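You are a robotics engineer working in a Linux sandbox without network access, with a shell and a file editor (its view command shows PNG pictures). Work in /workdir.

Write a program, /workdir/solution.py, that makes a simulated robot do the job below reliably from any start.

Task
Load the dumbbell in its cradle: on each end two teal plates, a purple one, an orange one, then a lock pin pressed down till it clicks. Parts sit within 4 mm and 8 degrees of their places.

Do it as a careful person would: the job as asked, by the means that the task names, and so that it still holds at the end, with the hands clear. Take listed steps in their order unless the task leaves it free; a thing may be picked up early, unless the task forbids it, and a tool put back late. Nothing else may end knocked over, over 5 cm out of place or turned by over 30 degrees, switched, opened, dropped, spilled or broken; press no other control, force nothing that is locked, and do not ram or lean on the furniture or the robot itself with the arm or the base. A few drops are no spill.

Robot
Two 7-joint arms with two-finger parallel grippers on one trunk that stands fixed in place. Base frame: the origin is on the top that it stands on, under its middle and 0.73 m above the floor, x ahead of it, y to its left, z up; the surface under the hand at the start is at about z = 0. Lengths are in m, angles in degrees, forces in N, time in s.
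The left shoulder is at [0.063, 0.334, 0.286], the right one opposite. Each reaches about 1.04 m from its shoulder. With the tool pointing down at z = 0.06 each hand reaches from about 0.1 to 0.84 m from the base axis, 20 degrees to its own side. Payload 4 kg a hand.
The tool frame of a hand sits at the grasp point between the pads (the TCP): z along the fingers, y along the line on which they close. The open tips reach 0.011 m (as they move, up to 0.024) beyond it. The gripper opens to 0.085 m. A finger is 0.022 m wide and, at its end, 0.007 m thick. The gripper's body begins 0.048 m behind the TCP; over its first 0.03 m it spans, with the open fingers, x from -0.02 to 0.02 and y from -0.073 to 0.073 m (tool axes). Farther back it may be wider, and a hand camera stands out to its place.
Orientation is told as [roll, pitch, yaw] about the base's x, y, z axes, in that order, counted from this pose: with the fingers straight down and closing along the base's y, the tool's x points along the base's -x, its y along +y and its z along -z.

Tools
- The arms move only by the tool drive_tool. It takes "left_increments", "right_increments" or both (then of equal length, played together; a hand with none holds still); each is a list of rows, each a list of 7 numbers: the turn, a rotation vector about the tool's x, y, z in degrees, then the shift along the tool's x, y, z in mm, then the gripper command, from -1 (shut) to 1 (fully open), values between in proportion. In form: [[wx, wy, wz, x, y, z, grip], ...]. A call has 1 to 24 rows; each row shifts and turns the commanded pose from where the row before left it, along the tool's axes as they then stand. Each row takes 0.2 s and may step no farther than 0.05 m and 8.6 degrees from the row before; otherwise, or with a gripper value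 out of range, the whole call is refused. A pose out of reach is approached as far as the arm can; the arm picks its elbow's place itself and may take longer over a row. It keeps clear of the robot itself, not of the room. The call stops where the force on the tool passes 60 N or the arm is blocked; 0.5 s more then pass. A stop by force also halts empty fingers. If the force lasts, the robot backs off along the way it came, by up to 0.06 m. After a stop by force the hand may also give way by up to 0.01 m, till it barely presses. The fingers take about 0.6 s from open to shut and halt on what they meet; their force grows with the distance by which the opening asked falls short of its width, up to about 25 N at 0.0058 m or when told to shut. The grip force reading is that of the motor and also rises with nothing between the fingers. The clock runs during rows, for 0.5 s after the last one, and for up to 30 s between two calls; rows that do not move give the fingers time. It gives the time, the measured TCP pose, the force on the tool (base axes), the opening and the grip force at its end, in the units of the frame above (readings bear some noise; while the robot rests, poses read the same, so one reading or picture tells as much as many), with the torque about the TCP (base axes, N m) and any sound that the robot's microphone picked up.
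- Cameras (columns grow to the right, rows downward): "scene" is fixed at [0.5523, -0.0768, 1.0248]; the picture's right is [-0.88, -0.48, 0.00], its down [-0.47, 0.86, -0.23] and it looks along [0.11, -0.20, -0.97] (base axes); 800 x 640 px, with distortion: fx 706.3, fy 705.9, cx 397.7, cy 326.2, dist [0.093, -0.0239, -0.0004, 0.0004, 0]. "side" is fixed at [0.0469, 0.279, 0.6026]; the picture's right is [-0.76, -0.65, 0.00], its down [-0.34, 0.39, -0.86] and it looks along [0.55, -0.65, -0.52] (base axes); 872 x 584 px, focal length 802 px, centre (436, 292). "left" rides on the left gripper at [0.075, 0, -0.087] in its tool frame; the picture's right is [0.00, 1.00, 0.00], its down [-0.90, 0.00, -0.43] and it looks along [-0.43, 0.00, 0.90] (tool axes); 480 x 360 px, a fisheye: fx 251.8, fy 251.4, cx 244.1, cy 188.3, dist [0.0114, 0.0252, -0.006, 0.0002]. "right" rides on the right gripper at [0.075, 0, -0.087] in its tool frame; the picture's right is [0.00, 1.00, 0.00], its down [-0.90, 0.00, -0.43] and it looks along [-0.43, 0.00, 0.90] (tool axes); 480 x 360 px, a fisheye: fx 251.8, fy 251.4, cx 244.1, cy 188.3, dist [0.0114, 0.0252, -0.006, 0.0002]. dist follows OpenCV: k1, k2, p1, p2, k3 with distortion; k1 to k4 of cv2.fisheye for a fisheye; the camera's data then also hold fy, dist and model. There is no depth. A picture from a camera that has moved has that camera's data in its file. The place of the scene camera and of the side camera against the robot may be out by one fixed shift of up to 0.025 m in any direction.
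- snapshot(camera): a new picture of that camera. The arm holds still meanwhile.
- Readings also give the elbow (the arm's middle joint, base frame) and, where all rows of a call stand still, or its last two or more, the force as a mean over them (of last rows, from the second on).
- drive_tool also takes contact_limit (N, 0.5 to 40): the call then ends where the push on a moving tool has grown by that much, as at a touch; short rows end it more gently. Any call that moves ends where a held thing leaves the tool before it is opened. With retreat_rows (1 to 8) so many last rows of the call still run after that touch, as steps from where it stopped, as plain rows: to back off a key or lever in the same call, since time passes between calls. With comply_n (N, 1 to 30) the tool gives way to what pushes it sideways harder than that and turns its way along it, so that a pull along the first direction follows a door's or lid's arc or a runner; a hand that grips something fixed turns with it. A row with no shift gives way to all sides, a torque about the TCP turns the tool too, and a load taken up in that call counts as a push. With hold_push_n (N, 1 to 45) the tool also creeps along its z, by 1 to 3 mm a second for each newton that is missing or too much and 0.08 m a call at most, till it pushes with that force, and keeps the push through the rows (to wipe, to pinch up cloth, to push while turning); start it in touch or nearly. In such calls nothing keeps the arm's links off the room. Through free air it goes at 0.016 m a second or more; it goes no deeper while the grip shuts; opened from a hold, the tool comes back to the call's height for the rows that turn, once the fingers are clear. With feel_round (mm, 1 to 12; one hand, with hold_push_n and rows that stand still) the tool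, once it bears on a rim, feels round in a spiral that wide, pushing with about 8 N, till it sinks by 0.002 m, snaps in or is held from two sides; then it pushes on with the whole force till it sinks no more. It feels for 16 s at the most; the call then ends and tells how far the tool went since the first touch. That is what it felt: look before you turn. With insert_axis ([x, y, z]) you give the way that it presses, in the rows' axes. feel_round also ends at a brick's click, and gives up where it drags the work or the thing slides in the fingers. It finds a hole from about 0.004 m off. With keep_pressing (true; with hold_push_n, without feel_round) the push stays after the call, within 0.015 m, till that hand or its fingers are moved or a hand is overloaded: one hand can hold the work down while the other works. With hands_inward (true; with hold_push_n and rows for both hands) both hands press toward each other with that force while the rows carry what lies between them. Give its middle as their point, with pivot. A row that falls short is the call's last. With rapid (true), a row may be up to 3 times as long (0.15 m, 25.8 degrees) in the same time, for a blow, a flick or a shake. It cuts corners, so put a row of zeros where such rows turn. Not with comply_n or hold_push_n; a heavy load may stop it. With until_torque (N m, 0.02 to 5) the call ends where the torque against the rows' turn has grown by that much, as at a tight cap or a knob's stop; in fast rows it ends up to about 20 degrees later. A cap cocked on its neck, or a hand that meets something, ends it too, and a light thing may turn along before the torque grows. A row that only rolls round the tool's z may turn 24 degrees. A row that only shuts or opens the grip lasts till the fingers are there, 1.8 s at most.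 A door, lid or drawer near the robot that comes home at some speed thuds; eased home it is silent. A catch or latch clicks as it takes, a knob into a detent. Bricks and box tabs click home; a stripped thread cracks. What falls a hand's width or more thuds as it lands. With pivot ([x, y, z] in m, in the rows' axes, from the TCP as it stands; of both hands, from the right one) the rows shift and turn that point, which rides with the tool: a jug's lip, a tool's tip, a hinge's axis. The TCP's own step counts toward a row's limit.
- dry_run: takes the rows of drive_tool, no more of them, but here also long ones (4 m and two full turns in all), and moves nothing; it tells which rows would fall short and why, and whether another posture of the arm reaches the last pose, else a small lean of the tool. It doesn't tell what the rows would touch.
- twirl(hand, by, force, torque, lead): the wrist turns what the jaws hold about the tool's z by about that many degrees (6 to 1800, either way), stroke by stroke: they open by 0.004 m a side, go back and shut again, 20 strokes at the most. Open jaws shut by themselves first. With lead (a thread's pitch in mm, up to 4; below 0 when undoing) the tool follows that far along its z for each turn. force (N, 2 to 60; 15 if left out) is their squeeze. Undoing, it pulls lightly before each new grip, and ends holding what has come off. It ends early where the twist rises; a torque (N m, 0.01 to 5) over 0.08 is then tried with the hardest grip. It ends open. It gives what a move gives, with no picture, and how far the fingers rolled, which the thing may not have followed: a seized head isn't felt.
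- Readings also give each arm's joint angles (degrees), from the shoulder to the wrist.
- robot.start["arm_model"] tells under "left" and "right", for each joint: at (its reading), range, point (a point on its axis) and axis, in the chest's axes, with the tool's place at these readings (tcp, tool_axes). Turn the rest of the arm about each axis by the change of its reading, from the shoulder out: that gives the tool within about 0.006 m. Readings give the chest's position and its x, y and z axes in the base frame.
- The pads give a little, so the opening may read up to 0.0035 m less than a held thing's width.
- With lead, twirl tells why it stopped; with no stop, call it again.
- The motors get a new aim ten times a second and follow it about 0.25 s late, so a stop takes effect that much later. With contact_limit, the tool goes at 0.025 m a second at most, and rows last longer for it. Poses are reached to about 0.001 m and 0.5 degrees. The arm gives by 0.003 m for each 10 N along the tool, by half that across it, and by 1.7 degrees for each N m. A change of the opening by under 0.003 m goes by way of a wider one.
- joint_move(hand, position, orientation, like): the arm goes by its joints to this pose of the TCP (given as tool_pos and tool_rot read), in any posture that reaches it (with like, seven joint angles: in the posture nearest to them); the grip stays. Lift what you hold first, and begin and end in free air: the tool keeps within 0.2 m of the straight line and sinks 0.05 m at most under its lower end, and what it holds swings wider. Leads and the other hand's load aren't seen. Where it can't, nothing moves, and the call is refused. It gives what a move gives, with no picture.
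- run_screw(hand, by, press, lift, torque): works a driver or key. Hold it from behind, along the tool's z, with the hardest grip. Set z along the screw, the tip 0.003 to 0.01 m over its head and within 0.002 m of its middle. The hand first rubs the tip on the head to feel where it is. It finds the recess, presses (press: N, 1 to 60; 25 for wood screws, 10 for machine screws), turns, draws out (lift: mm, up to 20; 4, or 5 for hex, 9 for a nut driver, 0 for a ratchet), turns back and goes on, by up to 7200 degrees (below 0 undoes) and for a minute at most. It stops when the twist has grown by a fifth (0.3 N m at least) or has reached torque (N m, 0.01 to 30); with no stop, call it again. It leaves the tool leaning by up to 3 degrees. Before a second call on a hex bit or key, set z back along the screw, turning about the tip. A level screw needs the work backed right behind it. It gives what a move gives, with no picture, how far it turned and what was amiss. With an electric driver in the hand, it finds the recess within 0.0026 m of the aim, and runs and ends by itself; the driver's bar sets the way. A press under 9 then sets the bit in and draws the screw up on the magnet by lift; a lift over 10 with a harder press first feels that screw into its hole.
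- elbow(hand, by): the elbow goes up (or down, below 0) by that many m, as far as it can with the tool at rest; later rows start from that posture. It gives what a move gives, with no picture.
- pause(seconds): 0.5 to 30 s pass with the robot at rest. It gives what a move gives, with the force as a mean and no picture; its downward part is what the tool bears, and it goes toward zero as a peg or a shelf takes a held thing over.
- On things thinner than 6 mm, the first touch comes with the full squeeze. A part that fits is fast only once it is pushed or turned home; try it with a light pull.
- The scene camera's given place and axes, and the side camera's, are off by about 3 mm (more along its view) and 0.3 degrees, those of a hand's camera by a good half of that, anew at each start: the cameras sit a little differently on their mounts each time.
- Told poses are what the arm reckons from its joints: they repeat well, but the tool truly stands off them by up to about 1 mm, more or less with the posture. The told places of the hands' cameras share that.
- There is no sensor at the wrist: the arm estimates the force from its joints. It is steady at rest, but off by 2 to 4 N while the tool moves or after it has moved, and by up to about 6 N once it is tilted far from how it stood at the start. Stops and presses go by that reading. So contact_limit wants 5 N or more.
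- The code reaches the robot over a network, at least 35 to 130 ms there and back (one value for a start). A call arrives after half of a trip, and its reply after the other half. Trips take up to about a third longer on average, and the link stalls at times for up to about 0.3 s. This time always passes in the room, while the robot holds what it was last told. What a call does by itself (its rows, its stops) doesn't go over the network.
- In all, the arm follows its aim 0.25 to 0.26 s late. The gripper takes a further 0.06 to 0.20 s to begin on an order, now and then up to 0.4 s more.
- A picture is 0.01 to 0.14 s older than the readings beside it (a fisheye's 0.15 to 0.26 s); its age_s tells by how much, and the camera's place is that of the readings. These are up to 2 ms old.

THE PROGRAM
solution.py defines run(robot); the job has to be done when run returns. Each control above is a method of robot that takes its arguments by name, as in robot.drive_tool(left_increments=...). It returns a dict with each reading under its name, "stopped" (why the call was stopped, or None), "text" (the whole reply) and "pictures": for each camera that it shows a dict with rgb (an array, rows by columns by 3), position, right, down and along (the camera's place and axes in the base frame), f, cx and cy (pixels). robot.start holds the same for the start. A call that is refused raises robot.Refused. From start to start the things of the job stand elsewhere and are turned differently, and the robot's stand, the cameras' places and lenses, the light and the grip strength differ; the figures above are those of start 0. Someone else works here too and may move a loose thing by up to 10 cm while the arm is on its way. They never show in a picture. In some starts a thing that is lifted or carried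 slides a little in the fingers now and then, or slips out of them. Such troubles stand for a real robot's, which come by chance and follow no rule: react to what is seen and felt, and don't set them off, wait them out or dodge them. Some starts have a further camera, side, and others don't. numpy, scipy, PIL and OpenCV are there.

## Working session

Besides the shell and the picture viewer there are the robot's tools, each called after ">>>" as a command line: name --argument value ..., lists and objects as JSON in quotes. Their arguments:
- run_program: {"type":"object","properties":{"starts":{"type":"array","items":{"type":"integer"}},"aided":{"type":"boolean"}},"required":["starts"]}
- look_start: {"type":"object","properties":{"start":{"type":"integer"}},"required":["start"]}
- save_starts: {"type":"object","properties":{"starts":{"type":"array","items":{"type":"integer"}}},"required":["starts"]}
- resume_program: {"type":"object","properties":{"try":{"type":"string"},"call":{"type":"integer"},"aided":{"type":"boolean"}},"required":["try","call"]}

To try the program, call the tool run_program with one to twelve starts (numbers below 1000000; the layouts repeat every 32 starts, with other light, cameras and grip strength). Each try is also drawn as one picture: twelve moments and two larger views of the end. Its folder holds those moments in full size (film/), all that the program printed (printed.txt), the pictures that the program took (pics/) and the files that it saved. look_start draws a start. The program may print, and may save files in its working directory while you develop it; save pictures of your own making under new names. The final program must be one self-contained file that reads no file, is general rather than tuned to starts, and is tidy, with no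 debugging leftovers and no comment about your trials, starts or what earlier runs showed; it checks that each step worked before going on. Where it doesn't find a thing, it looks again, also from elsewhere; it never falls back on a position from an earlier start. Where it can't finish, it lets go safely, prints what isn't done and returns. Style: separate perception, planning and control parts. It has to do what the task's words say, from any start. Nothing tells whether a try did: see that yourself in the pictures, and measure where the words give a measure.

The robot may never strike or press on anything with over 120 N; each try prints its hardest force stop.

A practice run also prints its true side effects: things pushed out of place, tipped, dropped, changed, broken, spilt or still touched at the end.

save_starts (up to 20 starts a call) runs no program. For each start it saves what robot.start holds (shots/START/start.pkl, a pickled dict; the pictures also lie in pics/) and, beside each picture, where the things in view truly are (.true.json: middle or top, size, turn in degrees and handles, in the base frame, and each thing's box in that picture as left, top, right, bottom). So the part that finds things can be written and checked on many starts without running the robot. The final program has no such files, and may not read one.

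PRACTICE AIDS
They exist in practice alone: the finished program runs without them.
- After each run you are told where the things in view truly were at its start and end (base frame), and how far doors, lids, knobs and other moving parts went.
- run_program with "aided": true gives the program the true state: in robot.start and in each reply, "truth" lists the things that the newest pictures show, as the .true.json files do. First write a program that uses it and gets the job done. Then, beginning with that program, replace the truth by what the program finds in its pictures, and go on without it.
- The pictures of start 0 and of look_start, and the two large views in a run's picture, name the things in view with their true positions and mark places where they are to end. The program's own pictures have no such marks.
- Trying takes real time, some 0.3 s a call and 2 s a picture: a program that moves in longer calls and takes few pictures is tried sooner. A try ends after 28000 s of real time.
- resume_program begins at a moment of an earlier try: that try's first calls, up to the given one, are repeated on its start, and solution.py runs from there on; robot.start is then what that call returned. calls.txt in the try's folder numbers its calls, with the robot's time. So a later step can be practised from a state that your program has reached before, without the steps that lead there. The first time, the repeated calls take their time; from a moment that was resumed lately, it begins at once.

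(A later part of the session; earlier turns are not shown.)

```bash
cd /workdir && cat src/60_arm.py src/70_skills.py src/80_job.py; cat dev/build.py dev/trace.py dev/t_drop.py dev/t_plan.py dev/lib.py dev/lg.sh
```

```text
# ======================================================================================
# Control, part 1: one arm
# ======================================================================================

class Trouble(Exception):
    """A step did not go as planned."""


def between(start, end, share):
    return start @ twist_pose(share * pose_twist(inverse(start) @ end))


class Arm:
    """Moves one hand in the base frame. `aim` is the pose last commanded."""

    MAX_ROWS = 24

    def __init__(self, robot, hand):
        self.robot, self.hand = robot, hand
        self.reply = robot.start
        self.reach = Reach(robot.start, hand)
        self.camera = Camera()
        self.aim = self.tool
        self.opening = self.gap

    def _read(self, name):
        return np.array(self.reply[f"{self.hand}_{name}"], float)

    @property
    def tool(self):
        axes = Rotation.from_euler("xyz", self._read("tool_rot"), degrees=True).as_matrix()
        return pose(self._read("tool_pos"), axes @ DOWN)

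    @property
    def gap(self):
        return float(self._read("finger_gap"))

    @property
    def heard_click(self):
        return any(sound in str(self.reply.get("heard")) for sound in ("snap", "click"))

    def _row(self, start, end):
        twist = pose_twist(inverse(start) @ end)
        command = np.clip(2 * self.opening / FULL_OPENING - 1, -1, 1)
        return [float(value) for value in (*np.degrees(twist[3:]), *(twist[:3] / MM), command)]

    def _aim_after_stop(self, poses):
        """A stop leaves the aim on the rows' line, as far along as the tool got."""
        tool = self.tool
        passed = [between(start, end, share) for start, end in zip(poses, poses[1:])
                  for share in np.linspace(0, 1, 26)]
        nearest = min(passed, key=lambda frame: np.linalg.norm(frame[:3, 3] - tool[:3, 3]))
        off, askew = separation(nearest, tool)
        return nearest if off < 3 * MM and askew < 2 else tool

    def _drive(self, poses, **options):
        """Drives through the poses, one row each. Returns why it stopped early, or None."""
        for first in range(0, len(poses), self.MAX_ROWS):
            batch = [self.aim, *poses[first:first + self.MAX_ROWS]]
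            rows = [self._row(start, end) for start, end in zip(batch, batch[1:])]
            self.reply = self.robot.drive_tool(**{f"{self.hand}_increments": rows}, **options)
            if self.reply["stopped"]:
                self.aim = self._aim_after_stop(batch)
                return self.reply["stopped"]
            self.aim = batch[-1]
        return None

    def move(self, *waypoints, step=30 * MM, rest=0):
        """Moves through free air, then stands still for some rows."""
        poses = self.reach.path([self.aim, *waypoints], step)
        if not rest and all(np.allclose(frame, self.aim, atol=1e-4) for frame in poses):
            return
        stopped = self._drive(poses + poses[-1:] * rest)
        if stopped:
            raise Trouble(f"the {self.hand} arm was stopped: {stopped}")
        off, askew = separation(self.tool, self.aim)
        if off > 8 * MM or askew > 4:
            self.aim = self.tool
            raise Trouble(f"the {self.hand} arm fell short by {off / MM:.0f} mm and {askew:.0f} degrees")

    def feel(self, *waypoints, force, step=5 * MM):
        """Moves slowly till it meets that force. Returns how far short of the last waypoint it ended."""
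        way = [self.aim, *waypoints]
        self._drive(self.reach.path(way, step, swing=3), contact_limit=force)
        return (way[-1] - self.tool)[:3, 3] @ unit((way[-1] - way[-2])[:3, 3])

    def set_opening(self, opening):
        self.opening = min(opening, FULL_OPENING)
        self._drive([self.aim])

    def raise_elbow(self):
        self.reply = self.robot.elbow(hand=self.hand, by=0.2)

    def trim(self):
        """At rest, takes up half of the lag between aim and tool; the rest is friction, which varies."""
        self.aim = between(self.aim, self.tool, 0.5)

    def look(self):
        """A picture from the hand's camera; the arm has to be at rest."""
        self.trim()
        picture = self.robot.snapshot(camera=self.hand)["pictures"][self.hand]
        return View(picture, self.camera, [Thing("gripper", gripper_shape(round(self.gap / MM)), self.tool)])
# ======================================================================================
# Control, part 2: carrying out the steps, and checking each
# ======================================================================================

STILL_ROWS = 3
TOUCH_FORCE, HAUL_FORCE = 10, 30
SEATING_OVERRUN = 3 * MM
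EMPTY_STEP, LOADED_STEP = 45 * MM, 22 * MM
# Where a way in is tried, one try after the other: how far (mm) beside the seat, in two directions.
NUDGES = ((0, 0), (1.8, 0), (-1.8, 0), (0, 1.5), (0, -1.5), (3.5, 0), (-3.5, 0))


class Worker:
    """Does the agenda's steps with one arm and keeps the scene up to date."""

    def __init__(self, arm, scene, agenda):
        self.arm, self.reach, self.scene, self.agenda = arm, arm.reach, scene, agenda
        self.taken = None               # the transfer under way, and the tool's pose at its grip

    def perform(self, step):
        {Transfer: self._transfer, Haul: self._haul, Stroke: self._stroke}[type(step)](*step)

    # ---- getting about and looking

    def _follow(self, route, opening):
        if route is None:
            raise Trouble("there is no free way for the hand")
        self.arm.move(route[0])
        self.arm.opening = opening
        self.arm.move(*route[1:-1], step=LOADED_STEP if self.taken else EMPTY_STEP)
        self.arm.move(route[-1], rest=STILL_ROWS)

    def travel(self, tool, opening, planner=None):
        if self.taken:
            raise Trouble("the hand is not free")
        self._follow((planner or self.agenda.planner()).route(self.arm.aim, tool, opening), opening)

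    def look_from(self, sights, planner=None):
        """Pictures for the sights (target, yaw, slant, distance) that the hand can take safely."""
        planner, views = planner or self.agenda.planner(), []
        for tool in (planner.vantage(*sight) for sight in sights):
            if tool is not None:
                self.travel(tool, FULL_OPENING, planner)
                views.append(self.arm.look())
        return views

    def examine_bar(self, slant):
        """Looks at the bar from both its sides. Returns whether that showed its roll."""
        bar = self.scene.one("bar")
        views = self.look_from([(bar.position, bearing(bar.axis) + side, slant, 0.22) for side in (90, 270)])
        clear = bool(views) and self.scene.examine_bar(views)
        Dumbbell(self.scene).square_up()
        return clear

    def _check(self, thing, view):
        """Refits a thing that should stand in view, with what it stands on or carries."""
        dumbbell = Dumbbell(self.scene)
        if dumbbell.seated and thing in (dumbbell.bar, *dumbbell.parts()):
            gone = thing in dumbbell.refit([view], [] if thing is dumbbell.bar else [thing])
        else:
            load = self.scene.riders(thing) if thing.kind == "rack" else []
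            gone = thing not in (BENCH, dumbbell.cradle) and self.scene.confirm(thing, [view], load=load) is False
        if gone:
            raise Trouble(f"the {name_of(thing)} is not where it should be")

    # ---- gripping

    def _descend(self, tool):
        if self.arm.feel(self.reach.backed(tool, 0.6 * HOVER), tool, force=TOUCH_FORCE) > 2.5 * MM:
            raise Trouble("the fingers met something on their way down")

    def _take(self, thing, grasp):
        self.travel(self.reach.backed(thing.frame @ grasp.stance, HOVER), grasp.opening)
        self._check(thing, self.arm.look())
        if not self.agenda.planner(-MM).can_grip(thing, grasp):
            raise Trouble(f"the {name_of(thing)} lies too badly for this grip")
        self._descend(thing.frame @ grasp.stance)
        self.arm.set_opening(0)
        if abs(self.arm.gap + MM - grasp.width) > 3.5 * MM:
            self.arm.set_opening(grasp.opening)
            raise Trouble(f"the fingers did not close on the {name_of(thing)}")

    def _withdraw(self):
        self.arm.move(self.reach.backed(self.arm.aim, RETREAT), step=15 * MM, rest=STILL_ROWS)

    def _let_go(self, opening):
        self.arm.set_opening(opening)
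        self.taken = None
        self._withdraw()

    def _grasp_as_seen(self, thing, grasp, view):
        """The grasp, corrected for how the thing now sits in the fingers."""
        thing.frame = self.arm.tool @ inverse(grasp.hold)
        if self.arm.gap < grasp.width / 2 or self.scene.confirm_held(thing, self.arm.tool, [view]) is False:
            raise Trouble(f"the {name_of(thing)} is not in the fingers as it should be")
        return grasp._replace(hold=inverse(thing.frame) @ self.arm.tool)

    # ---- the steps

    def _transfer(self, thing, grasp, placement):
        self._take(thing, grasp)
        self.taken = Transfer(thing, grasp, placement), self.arm.aim
        planner = self.agenda.planner()
        self.arm.move(planner.lifted(self.arm.aim), step=10 * MM)
        self._follow(planner.carry(thing, grasp, self.arm.aim, placement), 0)
        berth, seat = placement.berth, placement.seat
        short = self._insert(thing, grasp, berth, seat)
        self._let_go(grasp.width + RELEASE_PLAY)
        thing.frame = berth.resting(seat, short)
        if thing.kind == "bar":
            self.examine_bar(35)
        else:
            self._check(thing, self.arm.look())

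    def _insert(self, thing, grasp, berth, seat):
        """Takes the held thing into its seat. Returns how far short of the seat it is."""
        for first, second in NUDGES:
            view = self.arm.look()
            seen = self._grasp_as_seen(thing, grasp, view)
            self._check(berth.host, view)
            plans = (self.agenda.planner(margin).placement(thing, seen, berth, seat) for margin in MARGINS)
            placement = next(filter(None, plans), None)
            if placement is None:
                raise Trouble(f"the {name_of(thing)} sits too badly in the fingers")
            aimed = placement.short or -SEATING_OVERRUN
            nudged = shifted(seat, (first * np.cross(berth.inward, Y) + second * Y) * MM)
            start, goal = (berth.frame(nudged, short) @ seen.hold for short in (berth.lead, aimed))
            self.arm.move(start, step=10 * MM, rest=2)
            self.arm.trim()
            short = aimed + self.arm.feel(goal, force=berth.force, step=3 * MM)
            if self.arm.gap < grasp.width / 2:
                raise Trouble(f"the {name_of(thing)} slipped out of the fingers")
            if short <= berth.slack + MM:
                return short
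            self.arm.move(start, step=10 * MM, rest=STILL_ROWS)
        raise Trouble(f"the {name_of(thing)} would not go into its place")

    def _haul(self, rack, grasp, goal):
        self.agenda.note_haul(rack)
        self._take(rack, grasp)
        start = self.arm.tool
        short = self.arm.feel(goal @ grasp.stance, force=HAUL_FORCE)
        displace([rack, *self.scene.riders(rack)], shifted(rack.frame, (self.arm.tool - start)[:3, 3] * [1, 1, 0]))
        self._let_go(grasp.opening)
        self._check(rack, self.arm.look())
        if short > 10 * MM:
            raise Trouble("the rack would not slide")

    def _stroke(self, thing, home, opening, start, end, force):
        self.travel(self.reach.backed(start, HOVER), opening)
        self._descend(start)
        short = self.arm.feel(end, force=force, step=3 * MM)
        clicked = self.arm.heard_click or short < PRESS_OVERRUN + 1.5 * MM
        self.arm.move(shifted(self.arm.aim, 5 * MM * unit((start - end)[:3, 3])), step=5 * MM)
        self._withdraw()
        if thing.kind == "pin":
            if not clicked:
                raise Trouble("the pin did not click home")
            self.scene.clicked.append(thing)
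        thing.frame = home
        self._check(thing, self.arm.look())

    # ---- after a setback

    def put_back(self):
        """Puts what the hand still holds back where it came from, and gets the hand clear."""
        if self.taken and self.arm.gap > self.taken[0].grasp.width / 2:
            (thing, grasp, _), tool = self.taken
            planner = self.agenda.planner().supposing([thing])
            self._follow(planner.route(self.arm.aim, planner.lifted(tool), grasp.width,
                                       thing.at(inverse(grasp.hold))), 0)
            self.arm.feel(tool, force=TOUCH_FORCE, step=3 * MM)
            thing.frame = tool @ inverse(grasp.stance)
        self._let_go(self.arm.gap + RELEASE_PLAY)

    def put_down(self):
        """Lowers what the hand holds onto whatever lies under it, and lets go."""
        if self.taken and self.arm.gap > self.taken[0].grasp.width / 2:
            self.arm.feel(shifted(self.arm.aim, -self.arm.aim[2, 3] * Z), force=TOUCH_FORCE)
        self._let_go(self.arm.gap + RELEASE_PLAY)
# ======================================================================================
# The job
# ======================================================================================

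IDLE_PLACE = (0.35, 0.35, 0.38)
SAFE_HEIGHT = 0.33
# Poses of the working hand that leave the scene camera a free view of the bench.
PARKING_POSES = [pose((0.27, -0.36, SAFE_HEIGHT), downward(90)), pose((0.30, -0.12, SAFE_HEIGHT), downward(90))]
WORK_AREA = ((0.33, -0.7), (0.8, 0.0))
# What the hand's camera looks at, from the cradle: x, y, the tool's yaw, the slant and the distance.
SURVEY_SIGHTS = [(-0.15, 0.12, 90, 22, 0.33), (0.15, 0.12, 90, 22, 0.33), (0.0, 0.10, 180, 12, 0.30),
                 (0.19, 0.18, 270, 15, 0.31), (0.0, 0.16, 270, 20, 0.33), (-0.19, 0.18, 270, 15, 0.31)]
SURVEY_AREA = ((-0.42, -0.12), (0.36, 0.42))
SURVEY_SHIFTS = [(0, 0, 0), (0.04, -0.05, 25), (-0.05, 0.05, -25)]
MOST_STEPS, MOST_SETBACKS = 70, 12


class Job:
    """Looks, plans and works till the dumbbell is loaded or nothing more can be done."""

    def __init__(self, robot):
        self.robot, self.scene = robot, Scene()
        self.idle_arm, self.arm = Arm(robot, "left"), Arm(robot, "right")
        self.agenda = Agenda(self.arm.reach, self.scene)
        self.worker = Worker(self.arm, self.scene, self.agenda)
        self.shifts = itertools.cycle(SURVEY_SHIFTS)

    def _make_room(self):
        self.idle_arm.move(pose(IDLE_PLACE, self.idle_arm.aim[:3, :3]), step=45 * MM)
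        self.arm.move(shifted(self.arm.aim, max(SAFE_HEIGHT - self.arm.aim[2, 3], 0) * Z))
        self.arm.raise_elbow()

    def _sight_cradle(self):
        """The cradle as the scene camera shows it, which is only roughly in its place."""
        for parking in PARKING_POSES:
            self.arm.move(parking, step=45 * MM)
            view = View(self.robot.snapshot(camera="scene")["pictures"]["scene"], Camera())
            for frame, rating in Search([view], *WORK_AREA).candidates("cradle", 3)[:1]:
                if rating >= KIT["cradle"][1]:
                    return make("cradle", frame if frame[0, 0] > 0 else turned(frame, Z, 180))
        raise Trouble("the cradle is not in sight")

    def _survey(self):
        """Finds all the things of the job, looking again from elsewhere while one is missing."""
        known_bars = self.scene.of("bar")
        for _ in SURVEY_SHIFTS:
            cradle = self.scene.one("cradle") if self.scene.of("cradle") else self._sight_cradle()
            planner = Planner(self.arm.reach, self.scene.things or [cradle], MARGINS[0])
            dx, dy, twist = next(self.shifts)
            views = self.worker.look_from([(cradle.position + (x + dx, y + dy, 0), yaw + twist, slant, distance)
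                                           for x, y, yaw, slant, distance in SURVEY_SIGHTS], planner)
            self.scene.update(views, *(cradle.position[:2] + corner for corner in SURVEY_AREA))
            if not self.scene.missing():
                break
        if not (self.scene.of("cradle") and self.scene.of("bar")):
            raise Trouble("not found: " + ", ".join(self.scene.missing()))
        if self.scene.of("bar") != known_bars:
            if not self.scene.examine_bar(views) or Dumbbell(self.scene).roll > 15:
                self.worker.examine_bar(45)
        Dumbbell(self.scene).square_up()

    def _work(self):
        """Does steps till there is none left that a fresh survey bears out."""
        self._survey()
        surveyed = True
        while self.agenda.steps_taken < MOST_STEPS:
            step = self.agenda.next_step()
            if step:
                self.worker.perform(step)
            elif not surveyed:
                self._survey()
            elif self.agenda.undone():
                raise Trouble("no way was found to go on")
            else:
                return
            surveyed = not step

    def _succeeds(self, action):
        try:
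            action()
            return True
        except (Trouble, self.robot.Refused) as trouble:
            print(f"Setback: {trouble}.")
            self.agenda.setbacks += 1
            return False

    def run(self):
        """Returns what is not done, in words."""
        self._succeeds(self._make_room)
        while self.agenda.setbacks < MOST_SETBACKS and not self._succeeds(self._work):
            if not self._succeeds(self.worker.put_back):
                self._succeeds(self.worker.put_down)
        self._succeeds(lambda: self.worker.travel(PARKING_POSES[0], FULL_OPENING))
        return self.agenda.undone()


def run(robot):
    undone = Job(robot).run()
    print("Not done: " + "; ".join(undone) + "." if undone else "The dumbbell is loaded and locked.")
import glob,sys
parts=[open(f).read().strip('\n') for f in sorted(glob.glob('/workdir/src/*.py'))]
s='\n\n\n'.join(parts)+'\n'
for f in sys.argv[1:]:
    if f!='--dev': s+='\n'+open(f).read()
if '--dev' in sys.argv: s+=open('/workdir/dev/hooks.py').read()
open('/workdir/solution.py','w').write(s)
compile(s,'solution.py','exec');print(len(s.split('\n')),'lines')
def _wrap(cls,name,before=None,after=None):
    f=getattr(cls,name)
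    def g(self,*a,**k):
        c=before(self,*a,**k) if before else None
        r=f(self,*a,**k)
        if after: after(self,r,c,*a,**k)
        return r
    setattr(cls,name,g)
def _mm(v): return np.round(np.asarray(v)*1e3,1).tolist()
_KINDS={'large weight plate':'teal','medium weight plate':'purple','small weight plate':'orange','dumbbell bar':'bar','lock pin':'pin','bar rest':'rest','plate rack':'rack'}
def _err(t):
    T=_SHOTS[-1].get('truth') if _SHOTS else None
    c=[x for x in T or [] if _KINDS.get(x['name'])==t.kind]
    if not c: return ''
    m=t.position+{'pin':.013*t.axis,'rest':.0185*Z,'rack':.019*Z}.get(t.kind,0)
    x=min(c,key=lambda x:np.linalg.norm(m-x['centre']))
    return 'err %s tilt %s'%(_mm(m-x['centre']),x['tilt'])
def _ydesc(r,t): return 'y%.0f l%.0f'%(r._lean_and_yaw(t)[1],lean_of(t))
def _b_perform(self,step):
    t=step[0];d=''
    if isinstance(step,Transfer):
        p=step.placement;d='-> %s %s|%s short %.0f cost %.1f'%(p.berth.host.kind,_ydesc(self.reach,t.frame@step.grasp.stance),_ydesc(self.reach,p.berth.frame(p.seat)@step.grasp.hold),p.short*1e3,step.grasp.cost)
    _log('STEP',type(step).__name__,t.kind,_mm(t.position),d,'cpu %.0f'%_tm.process_time())
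    _NOTES.append(('step',len(_SHOTS),[(x.kind,x.frame.copy()) for x in self.scene.things],self.arm.camera.correction.copy(),list(self.agenda.rack_homes)))
_wrap(Worker,'perform',_b_perform)
def _b_confirm(self,t,views,*a,**k):
    _NOTES.append(('confirm',len(_SHOTS),[(x.kind,x.frame.copy()) for x in self.things],views[0].camera.correction.copy(),self.things.index(t)));return t.frame.copy()
def _a_confirm(self,r,c,t,views,*a,**k):
    sh,L=agreement(t,views,self.without(t))
    _log('    confirm',t.kind,r,'a%.2f/%.0f'%(sh,L),'moved',_mm(t.position-c[:3,3]),'%.1fdeg'%separation(c,t.frame)[1],_err(t))
_wrap(Scene,'confirm',_b_confirm,_a_confirm)
def _a_update(self,r,c,views,*a):
    _log('SURVEY missing',self.missing(),' | '.join('%s %s %s'%(t.kind,np.round(t.position*1e3).astype(int).tolist(),('ax%s'%t.axis.round(2).tolist()) if t.kind in('pin','bar') else '') for t in self.things),'cpu %.0f'%_tm.process_time())
    _NOTES.append(('survey',len(_SHOTS),[(x.kind,x.frame.copy()) for x in self.things],views[0].camera.correction.copy(),len(views)))
_wrap(Scene,'update',None,_a_update)
_wrap(Scene,'examine_bar',None,lambda self,r,c,*a:_log('    examine_bar',r,'roll %.0f'%Dumbbell(self).roll,'offset',_mm(Dumbbell(self).offset),_err(self.one('bar'))))
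_wrap(Arm,'feel',None,lambda self,r,c,*a,**k:_log('    feel short %.1f'%(r*1e3)))
MOST_SETBACKS=4
# offline: plans for dropped plates. t_drop.py
exec(open('/workdir/dev/lib.py').read())
import time
R=pickle.load(open('/workdir/v/truth_scenes.pkl','rb'))
def desc(r,t): 
    l,y=r._lean_and_yaw(t);return 'y%.0f l%.0f'%(y,lean_of(t))
def one(a):
    s,index,end,rel,axis=a
    sc=Scene();sc.things=[make(k,f) for k,f in R[s][0]];c=sc.one('cradle');bar=sc.one('bar');bar.frame=shifted(c.frame,SEAT_HEIGHT*Z)
    free=sc.of(*PLATE_RADIUS)
    def take(k,e):
        p=min([p for p in free if p.kind==k],key=lambda p:-e*p.position[0]);free.remove(p);return p
    for i in range(index+1):
        for e in ENDS:
            if i<index or e<end: take(LOADING_ORDER[i],e).frame=bar.frame@pose([e*plate_place(i),0,-PLATE_SAG])
    p=take(LOADING_ORDER[index],end);k=p.kind
    p.frame=pose(c.position+np.r_[rel[:2],rel[2]]*MM+(PLATE_THICKNESS[k]/2 if axis[2]>.9 else PLATE_RADIUS[k])*Z,axes_along(np.array(axis,float)))
    reach=Reach(load(s),'right');ag=Agenda(reach,sc);out=[]
    for n in range(3):
        t0=time.time();st=ag.next_step();dt=time.time()-t0
        if not isinstance(st,Transfer): out.append('%s [%.0fs]'%(type(st).__name__,dt));break
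        q=st.placement;f=q.berth.frame(q.seat,q.short)
        out.append('%s%s>%s(%s|%s sh%.0f c%.1f w%.0f)[%.0fs]'%(st.thing.kind,'*'*(st.thing is p),q.berth.host.kind,desc(reach,st.thing.frame@st.grasp.stance),desc(reach,f@st.grasp.hold),q.short*1e3,st.grasp.cost,st.grasp.width*1e3,dt))
        st.thing.frame=f
        if q.berth.host.kind=='bar' and st.thing is p: break
    print(a,' '.join(out),flush=True)
J=[(22,i,e,(e*136,0,0),(1,0,0)) for i in (1,2,3) for e in (-1,1)]+[(22,i,e,(e*170,60,0),(0,0,1)) for i in (1,2,3) for e in (-1,1)]
if __name__=='__main__':
    from multiprocessing import Pool
    with Pool(2) as P: P.map(one,J,1)
exec(open('/workdir/dev/lib.py').read())
import time
R=pickle.load(open('/workdir/v/truth_scenes.pkl','rb'))
def desc(r,t): 
    l,y=r._lean_and_yaw(t);return 'y%.0f l%.0f s%.0f'%(y,lean_of(t),np.linalg.norm(r.span(t))*1e3)
def one(a):
    s,sign=a
    sc=Scene();sc.things=[make(k,f) for k,f in R[s][0]]
    if not sc.of('rest'): sc.things.append(make('rest',pose([.54,-.285,0])))
    bar=sc.one('bar');t=R[s][1][0]
    if t>20: bar.frame=turned(bar.frame,bar.axis,sign*t)
    reach=Reach(load(s),'right');ag=Agenda(reach,sc);out=[];T0=time.time();here=pose([.4,-.3,.25],downward(180))
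    for n in range(45):
        t0=time.time();st=None
        for m in MARGINS:
            st=next(filter(None,ag._options(ag.planner(m))),None)
            if st: break
        dt=time.time()-t0
        if st is None: break
        flag=(' M%.1f'%(m*1e3) if m<.002 else '')+(' [%.0fs]'%dt if dt>2.5 else '')
        P=ag.planner()
        if isinstance(st,Transfer):
            p=st.placement;a=st.thing.frame@st.grasp.stance;f=p.berth.frame(p.seat,p.short)
            if not P.route(here,reach.backed(a,HOVER),st.grasp.opening): flag+=' NOROUTE'
            txt='%s>%s(%s|%s sh%.0f c%.1f)'%(st.thing.kind,p.berth.host.kind,desc(reach,a),desc(reach,f@st.grasp.hold),p.short*1e3,st.grasp.cost)
            here=reach.backed(f@st.grasp.hold,RETREAT)
            st.thing.frame=f
            if st.thing.kind=='pin' and p.berth.host.kind!='bench': st.thing.frame=p.berth.frame(p.seat,.005*(p.berth.host.kind=='bar'))
            if st.thing.kind=='bar' and Dumbbell(sc).seated: st.thing.frame=shifted(sc.one('cradle').frame,SEAT_HEIGHT*Z)
            if st.thing.kind in PLATE_RADIUS and not VERB and not flag: txt=st.thing.kind[0]+'%.0f'%(lean_of(a)/10)
            elif not VERB and not flag and max(lean_of(a),lean_of(f@st.grasp.hold))<5 and st.grasp.cost<1: txt='%s>%s'%(st.thing.kind,p.berth.host.kind)
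        elif isinstance(st,Haul):
            d=st.goal[:3,3]-st.rack.position;txt='HAUL%s'%(d[:2]*1e3).round();a=st.rack.frame@st.grasp.stance
            if not P.route(here,reach.backed(a,HOVER),st.grasp.opening): flag+=' NOROUTE'
            if not ag.rack_homes: ag.rack_homes.append(st.rack.frame)
            for x in [*sc.riders(st.rack),st.rack]: x.frame=shifted(x.frame,d)
            here=reach.backed(shifted(a,d),RETREAT)
        else:
            if not P.route(here,reach.backed(st.start,HOVER),st.opening): flag+=' NOROUTE'
            D=Dumbbell(sc);here=reach.backed(st.end,HOVER);txt='.' if not flag else '.(%s)'%desc(reach,st.start)
            for e in ENDS:
                if st.thing in D.plates(e): st.thing.frame=shifted(st.thing.frame,-e*D.looseness(e)*D.bar.axis)
                if st.thing is D.pin(e): st.thing.frame=shifted(st.thing.frame,-D.pin_rise(e)*Z)
        out.append(txt+flag)
    print(s,sign,'t%.0f'%(time.time()-T0),'UNDONE %s'%ag.undone()[:2] if ag.undone() else 'ok',' '.join(out),flush=True)
VERB='-v' in sys.argv
S=[int(x) for x in sys.argv[1:] if x!='-v'] or range(32)
from multiprocessing import Pool
J=[(s,g) for s in S for g in ((1,-1) if R[s][1][0]>20 else (1,))]
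if len(J)==1:
    import cProfile,pstats;cProfile.run("one(J[0])","/tmp/prof");pstats.Stats("/tmp/prof").sort_stats("cumtime").print_stats(22)
else:
    with Pool(2) as P: P.map(one,J,1)
import sys,glob,pickle,json,os
sys.path.insert(0,'/workdir/dev')
for f in sorted(glob.glob('/workdir/src/*.py')):
    exec(compile(open(f).read(),f,'exec'))
from mont import mont
from cam import load,truth
def tool_of(st,h='right'):
    return pose(st[h+'_tool_pos'],Rotation.from_euler('xyz',st[h+'_tool_rot'],degrees=True).as_matrix()@np.diag([-1.,1,-1]))
def shots(run): return pickle.load(open(glob.glob(f'/workdir/runs/{run}*/shots.pkl')[0],'rb'))
def img(v,s=1):
    im=np.clip(v.rgb[:,:,::-1]*190,0,255).astype(np.uint8)
    return cv2.resize(im,None,fx=s,fy=s,interpolation=cv2.INTER_CUBIC) if s!=1 else im.copy()
def dots(im,px,s,col,r=1):
    for p in px:
        if np.all(np.abs(p)<1e4): cv2.circle(im,tuple(np.round(((p+.5)*s-.5)*16).astype(int).tolist()),int(r*16),col,-1,cv2.LINE_AA,4)
def wire(im,v,t,s,col=(0,255,0),hide=True):
    for so in t.shape.solids:
        if len(so.normals)<14: P=so._along_edges(slice(None),1.5*MM)[0]
        else: P=so.outline(apply(inverse(t.frame),v.eye),1.5*MM)[0]
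        P=apply(t.frame,P)
        if hide and len(P): P=P[v.sees(P,[t])]
        dots(im,v.project(P),s,col,.7)
    for sp in t.shape.spots:
        dots(im,v.project(apply(t.frame,sp.outline(apply(inverse(t.frame),v.eye),MM)[0])),s,(0,255,255),.7)
def orthov(v,frame,x0,x1,y0,y1,res=.2,grid=10):
    xs=np.arange(x0,x1,res);ys=np.arange(y1,y0,-res);A,B=np.meshgrid(xs,ys)
    px=v.project(apply(frame,np.stack([A,B,0*A],-1)*MM)).astype(np.float32)
    im=cv2.remap(img(v),px,None,cv2.INTER_CUBIC)
    im=(255*(im/255.)**.7).astype(np.uint8)
    o=im.copy()
    for g in np.arange(np.ceil(x0/grid)*grid,x1,grid):
        c=int(round((g-x0)/res));o[:,min(c,o.shape[1]-1)]=(0,255,0)
    for g in np.arange(np.ceil(y0/grid)*grid,y1,grid):
        r=int(round((y1-g)/res));o[min(r,o.shape[0]-1)]=(0,255,0)
    im=cv2.addWeighted(im,.7,o,.3,0)
    for g in np.arange(np.ceil(x0/grid)*grid,x1,grid): cv2.putText(im,'%d'%g,(int((g-x0)/res)-8,10),0,.35,(0,255,255))
    for g in np.arange(np.ceil(y0/grid)*grid,y1,grid): cv2.putText(im,'%d'%g,(0,int((y1-g)/res)+3),0,.35,(0,255,255))
    return im
def run_shots(name): return pickle.load(open(f'/workdir/runs/{name}/shots.pkl','rb'))
def hand_views(S,cam=None):
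    cam=cam or Camera()
    return [View(p,cam,[Thing('gripper',gripper_shape(round(p['state']['right_finger_gap']*1e3)),tool_of(p['state']))]) for p in S if p['cam']=='right']
KINDS={'large weight plate':'teal','medium weight plate':'purple','small weight plate':'orange','dumbbell bar':'bar','lock pin':'pin','bar rest':'rest','plate rack':'rack'}
def centre_of(t):
    return t.position+{'pin':.013*t.axis,'rest':.0185*Z,'rack':.019*Z}.get(t.kind,0)
def err_to(t,T):
    c=[x for x in T if KINDS.get(x['name'])==t.kind]
    if not c: return np.full(3,np.nan),None
    x=min(c,key=lambda x:np.linalg.norm(centre_of(t)-x['centre']));return (centre_of(t)-x['centre'])*1e3,x
def notes(name): return pickle.load(open(f'/workdir/runs/{name}/notes.pkl','rb'))
def view_of(p,corr=None):
    cam=Camera()
    if corr is not None: cam.correction=corr.copy()
    return View(p,cam,[Thing('gripper',gripper_shape(round(p['state']['right_finger_gap']*1e3)),tool_of(p['state']))])
def scene_of(L):
    sc=Scene();sc.things=[make(k,f.copy()) for k,f in L];return sc
def show(v,things,others,s=2,reach=4,im=None):
    im=img(v,s) if im is None else im
    for t in things:
        o=Outline(t,v,others,reach)
        dots(im,o.pixels,s,(0,255,0),.9);dots(im,o.pixels[~o.found],s,(0,0,255),1.1);dots(im,o.targets[o.found],s,(255,0,255),.7)
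    return im
#!/bin/bash
# compact log: lg.sh RUN [from] [to]
grep -v "^  \[[0-9]*\] shot" /workdir/runs/$1/log.txt | awk '!/^  \[[0-9]+\] drive/ || /stopped|lick|ound|hold_push/' | sed -E "s/q \[[^]]*\]//; s/the commanded pose now lies.*got//; s/the force on the tool changed by as much as was asked/CONTACT/; s/\(right hand\)//; s/    confirm/ c/; s/, /,/g" | cut -c1-${W:-200} | sed -n "${2:-1},${3:-9999}p"
```

```bash
cd /workdir && export OMP_NUM_THREADS=1 OPENBLAS_NUM_THREADS=1 && cat dev/hooks.py && sed -i "s/if st.thing is D.pin(e): st.thing.frame=shifted(st.thing.frame,-D.pin_rise(e)\*Z)/if st.thing is D.pin(e): st.thing.frame=shifted(st.thing.frame,-D.pin_rise(e)*Z);sc.clicked.append(st.thing)/" dev/t_plan.py && timeout 560 python3 dev/t_plan.py 0 6 9 10 12 15 8 13 | cut -c1-420
```

```text
# ---- dev hooks ----
import pickle as _pk, time as _tm, builtins as _bi, traceback as _tb
_SHOTS=[]; _LOG=[]; _NOTES=[]
def _log(*a):
    _LOG.append(' '.join(str(x) for x in a))
    try:
        with open('log.txt','a') as f: f.write(_LOG[-1]+'\n')
    except Exception: pass
def print(*a,**k): _log('>>',*a); _bi.print(*a,**k)
class _Spy:
    def __init__(s,r):
        s._r=r; s.start=r.start; s.Refused=r.Refused; s.state=r.start; s.n=0
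        if 'arm_model' not in r.start: s.start['arm_model']=_pk.load(open('/workdir/shots/0/start.pkl','rb'))['arm_model']
    def __getattr__(s,name):
        f=getattr(s._r,name)
        def g(**k):
            r=f(**k); s.n+=1
            if name=='snapshot':
                p=dict(r['pictures'][k['camera']]);p['cam']=k['camera'];p['tag']='%d:%d'%(len(_SHOTS),s.n)
                p['state']={a:b for a,b in s.state.items() if a not in('pictures','arm_model')};p['truth']=r.get('truth')
                _SHOTS.append(p); _log('  [%d] shot %d %s'%(s.n,len(_SHOTS)-1,k['camera']))
            elif name!='dry_run':
                s.state=r; h='left' if 'left_increments' in k or k.get('hand')=='left' else 'right'
                o={a:b for a,b in k.items() if 'incr' not in a}
                known=('time_s','left','right','chest')
                extra=[l for l in r['text'].split('\n') if not l.startswith(known)]
                more={a:b for a,b in r.items() if not a.startswith(known+('stopped','text','pictures','truth'))}
                _log('  [%d] %s'%(s.n,name[:5]),len(k.get(h+'_increments',[])),o or '','t',r['time_s'],np.round(np.array(r[h+'_tool_pos'])*1e3,1).tolist(),r[h+'_tool_rot'],'F',r[h+'_wrist_force'],'gap',round(r[h+'_finger_gap']*1e3,1),r[h+'_finger_force'],'q',[round(q) for q in r[h+'_joint angles']],*extra,more or '')
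            return r
        return g
import os as _os
if _os.path.exists('/workdir/dev/trace.py'): exec(open('/workdir/dev/trace.py').read())
_run=run
def run(robot):
    t=_tm.time()
    try: _run(_Spy(robot))
    except Exception:
        _log(_tb.format_exc()); _bi.print(_tb.format_exc()[-500:])
    finally:
        _pk.dump(_SHOTS,open('shots.pkl','wb')); _pk.dump(_NOTES,open('notes.pkl','wb')); print('real %.0f s, cpu %.0f s'%(_tm.time()-t,_tm.process_time()))
6 1 t2 ok bar>cradle t1 . t0 . t3 . t1 . p1 . p0 . o4 . o0 . pin>bar . pin>rack(y87 l40 s673|y270 l50 s454 sh12 c0.0) pin>bar .
0 1 t5 ok pin>bench pin>bench(y162 l0 s567|y180 l0 s684 sh0 c3.0) bar>cradle t0 . t0 . t2 . HAUL[-20.   1.] t2 . p1 . p0 . o3 . o2 . pin>rack(y225 l40 s434|y296 l50 s686 sh12 c0.0) pin>bar . pin>rack(y270 l30 s716|y272 l60 s556 sh14 c0.0) pin>bar . HAUL[20. -1.]
9 1 t3 ok bar>cradle t0 . t0 . t3 . t1 . p2 . p0 . o3 . o0 . pin>bar . pin>bench(y70 l0 s354|y180 l15 s397 sh0 c6.0) pin>rack(y90 l30 s356|y89 l60 s653 sh14 c0.0) pin>bar .
12 1 t3 ok bar>cradle t1 . t0 . t2 . HAUL[-50.   1.] t1 . p2 . p0 . o3 . o1 . pin>bar . pin>rack(y84 l30 s536|y266 l60 s537 sh14 c0.0) pin>bar . HAUL[50. -1.]
10 1 t4 ok pin>bench(y202 l15 s465|y180 l15 s362 sh0 c0.0) bar>cradle t0 . t0 . t1 . HAUL[-40.   0.] t1 . p0 . p0 . o2 . o1 . pin>bar . pin>bench(y180 l0 s293|y225 l15 s339 sh2 c3.8) pin>rack(y49 l33 s407|y269 l60 s586 sh14 c4.5) pin>bar . HAUL[40. -0.]
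15 1 t4 ok bar>cradle(y186 l5 s503|y180 l16 s482 sh0 c4.0) bar>cradle(y180 l60 s521|y180 l30 s541 sh0 c0.0) t0 . t0 . t0 . HAUL[-30.  -3.] t1 . p0 . p0 . o1 . o1 . pin>bar . pin>bench(y94 l0 s460|y180 l15 s398 sh0 c6.0) pin>rack(y90 l40 s347|y290 l50 s646 sh12 c0.0) pin>bar . HAUL[30.  3.]
15 -1 t4 ok bar>cradle(y186 l5 s503|y180 l6 s498 sh0 c4.0) bar>cradle(y180 l30 s542|y180 l60 s522 sh0 c0.0) t0 . t0 . t0 . HAUL[-30.  -3.] t1 . p0 . p0 . o1 . o1 . pin>bar . pin>bench(y94 l0 s460|y180 l15 s398 sh0 c6.0) pin>rack(y90 l40 s347|y290 l50 s646 sh12 c0.0) pin>bar . HAUL[30.  3.]
8 1 t3 ok pin>rack bar>cradle t0 . t0 . t0 . HAUL[-46.  20.] t2 . p0 . p0 . o0 . o2 . pin>bar . pin>bar(y240 l15 s544|y180 l15 s622 sh2 c0.0) . HAUL[ 46. -20.]
13 1 t2 ok bar>cradle t0 . t0 . t2 . HAUL[-40.   1.] t2 . p1 . p0 . o3 . o1 . pin>bar . pin>bar . HAUL[40. -1.]
```

View /workdir/v/lay0.png

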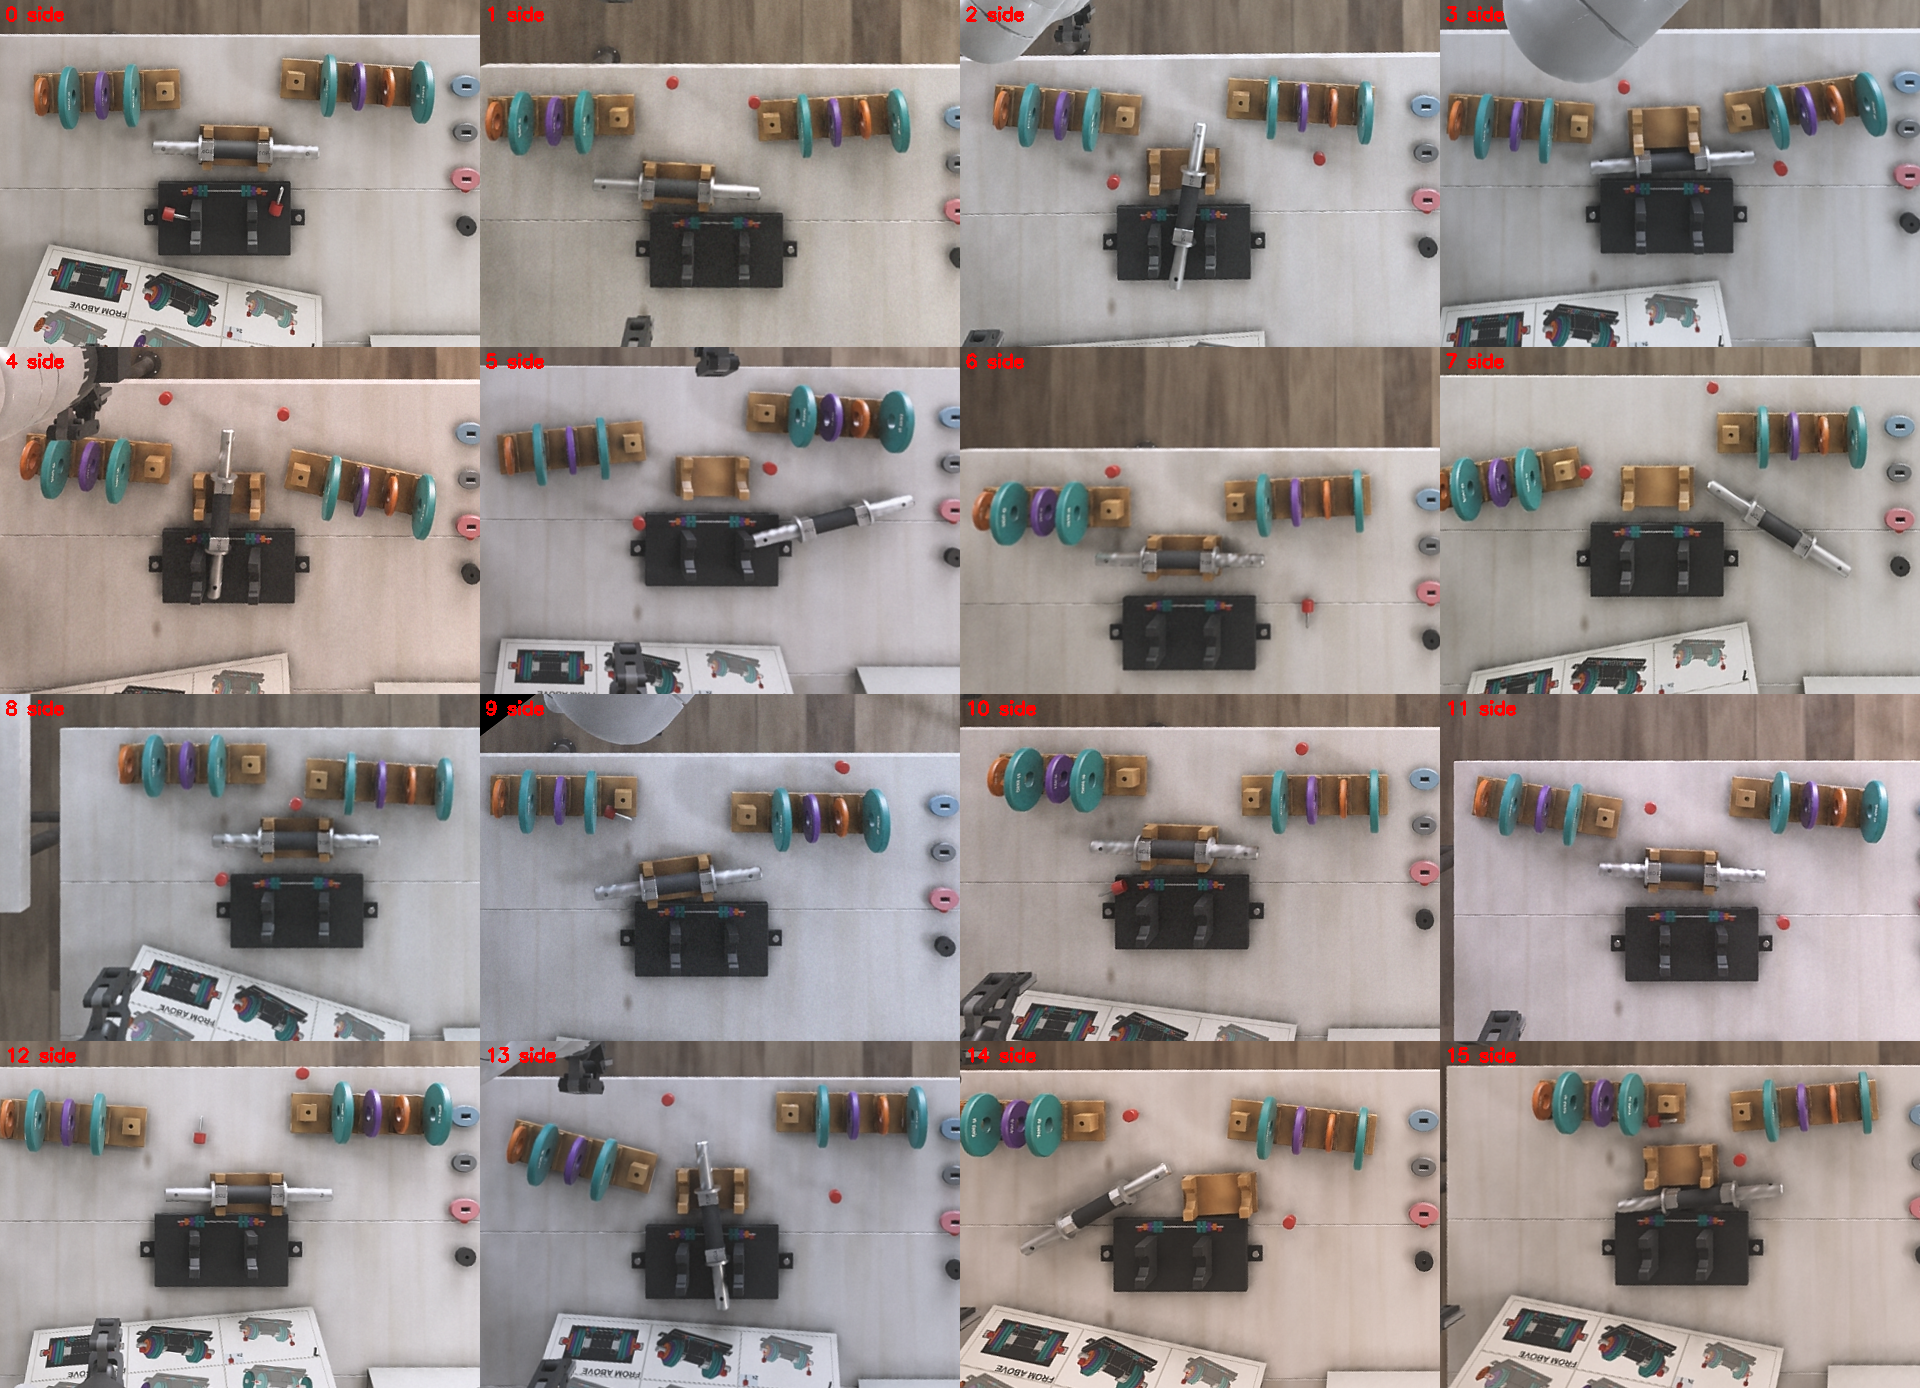

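View /workdir/v/lay1.png

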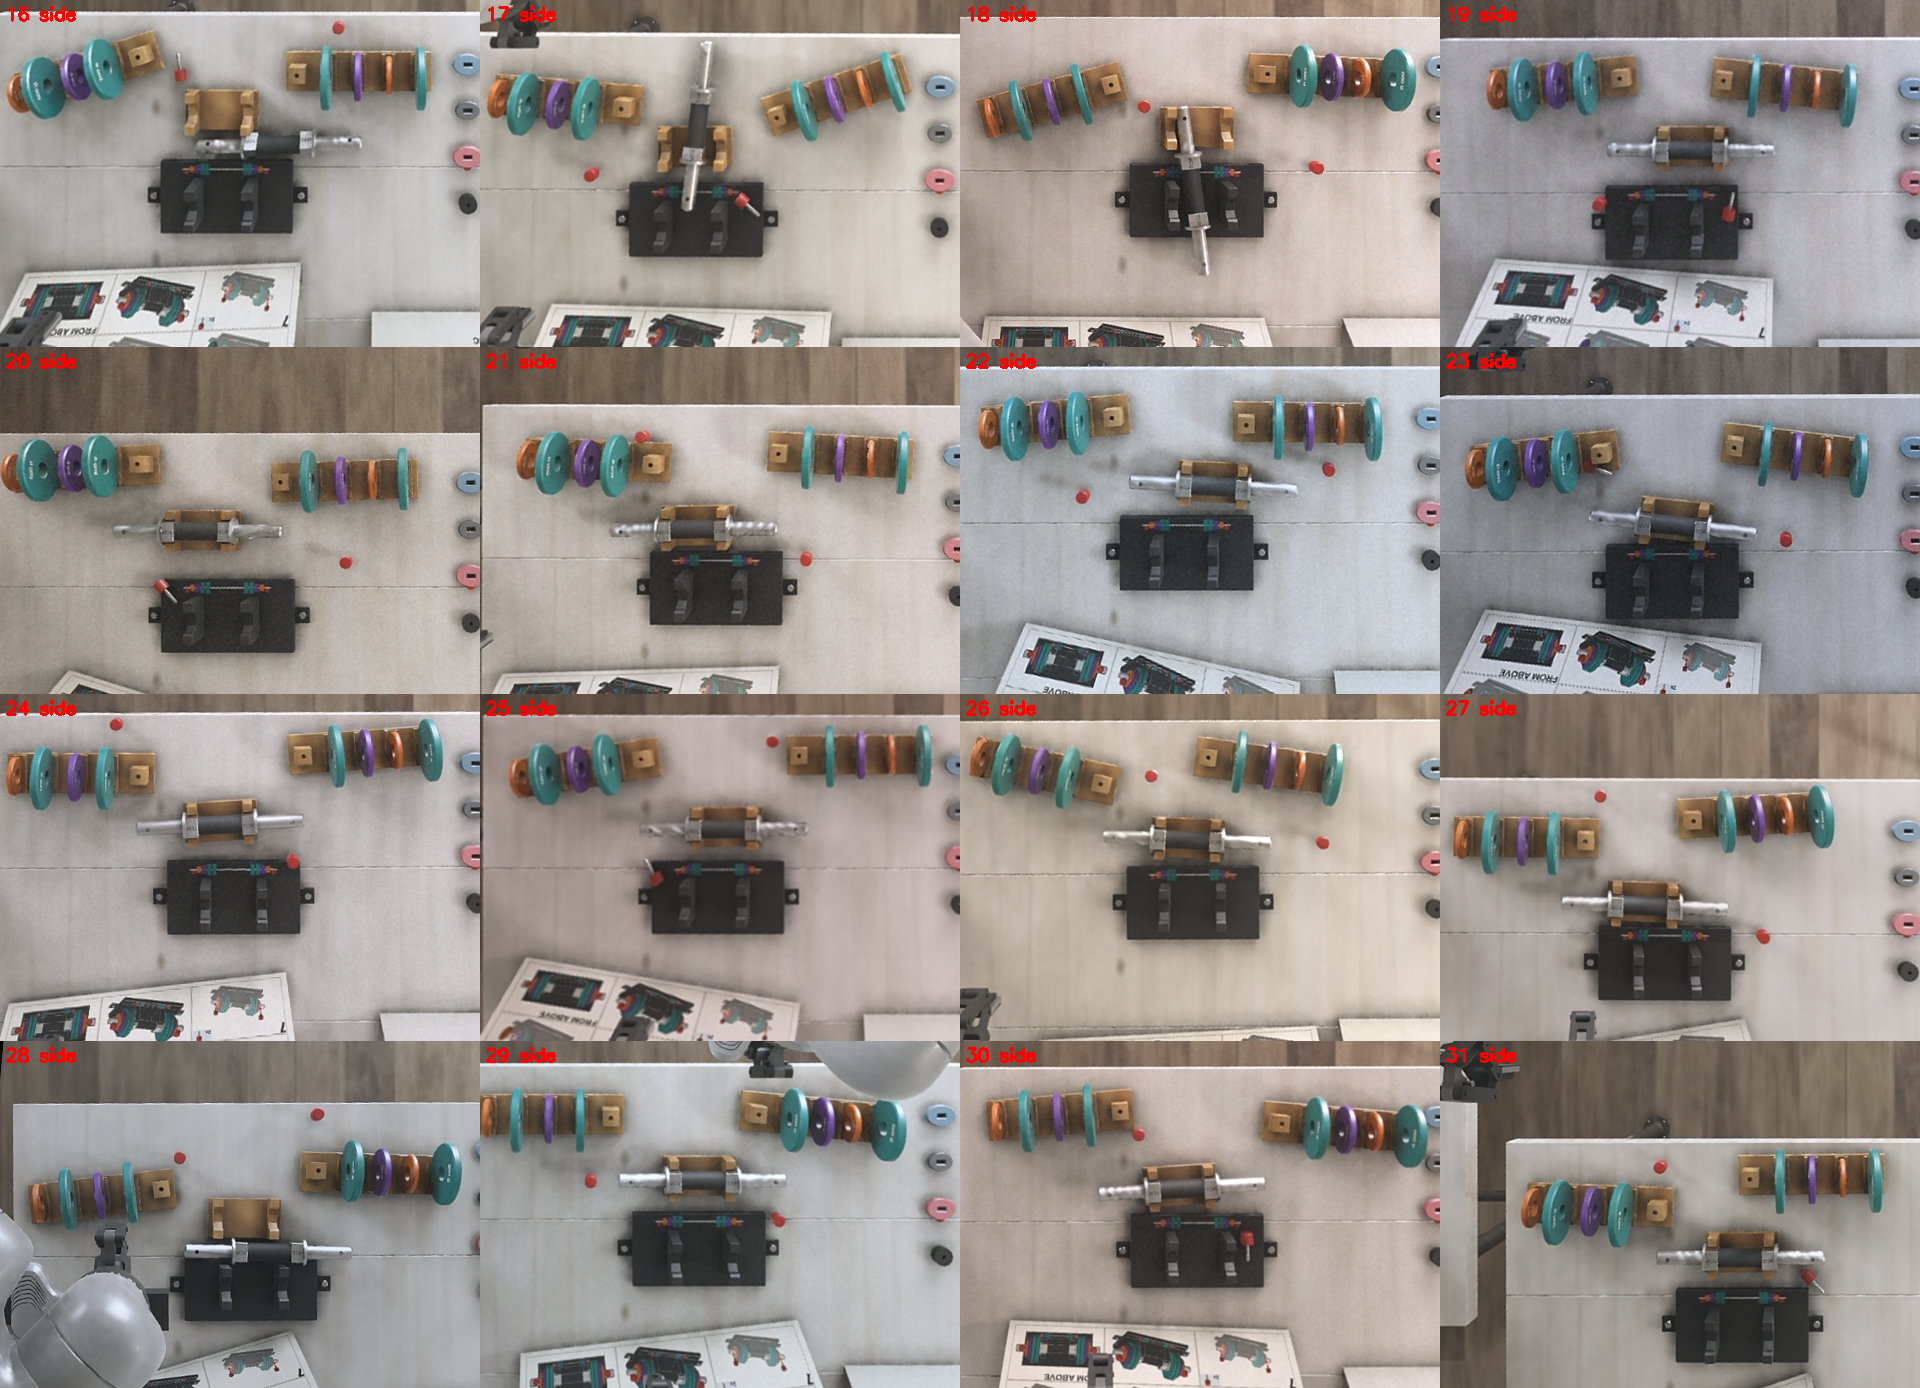

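```bash
cd /workdir && python3 dev/build.py --dev
```

```text
2275 lines
```

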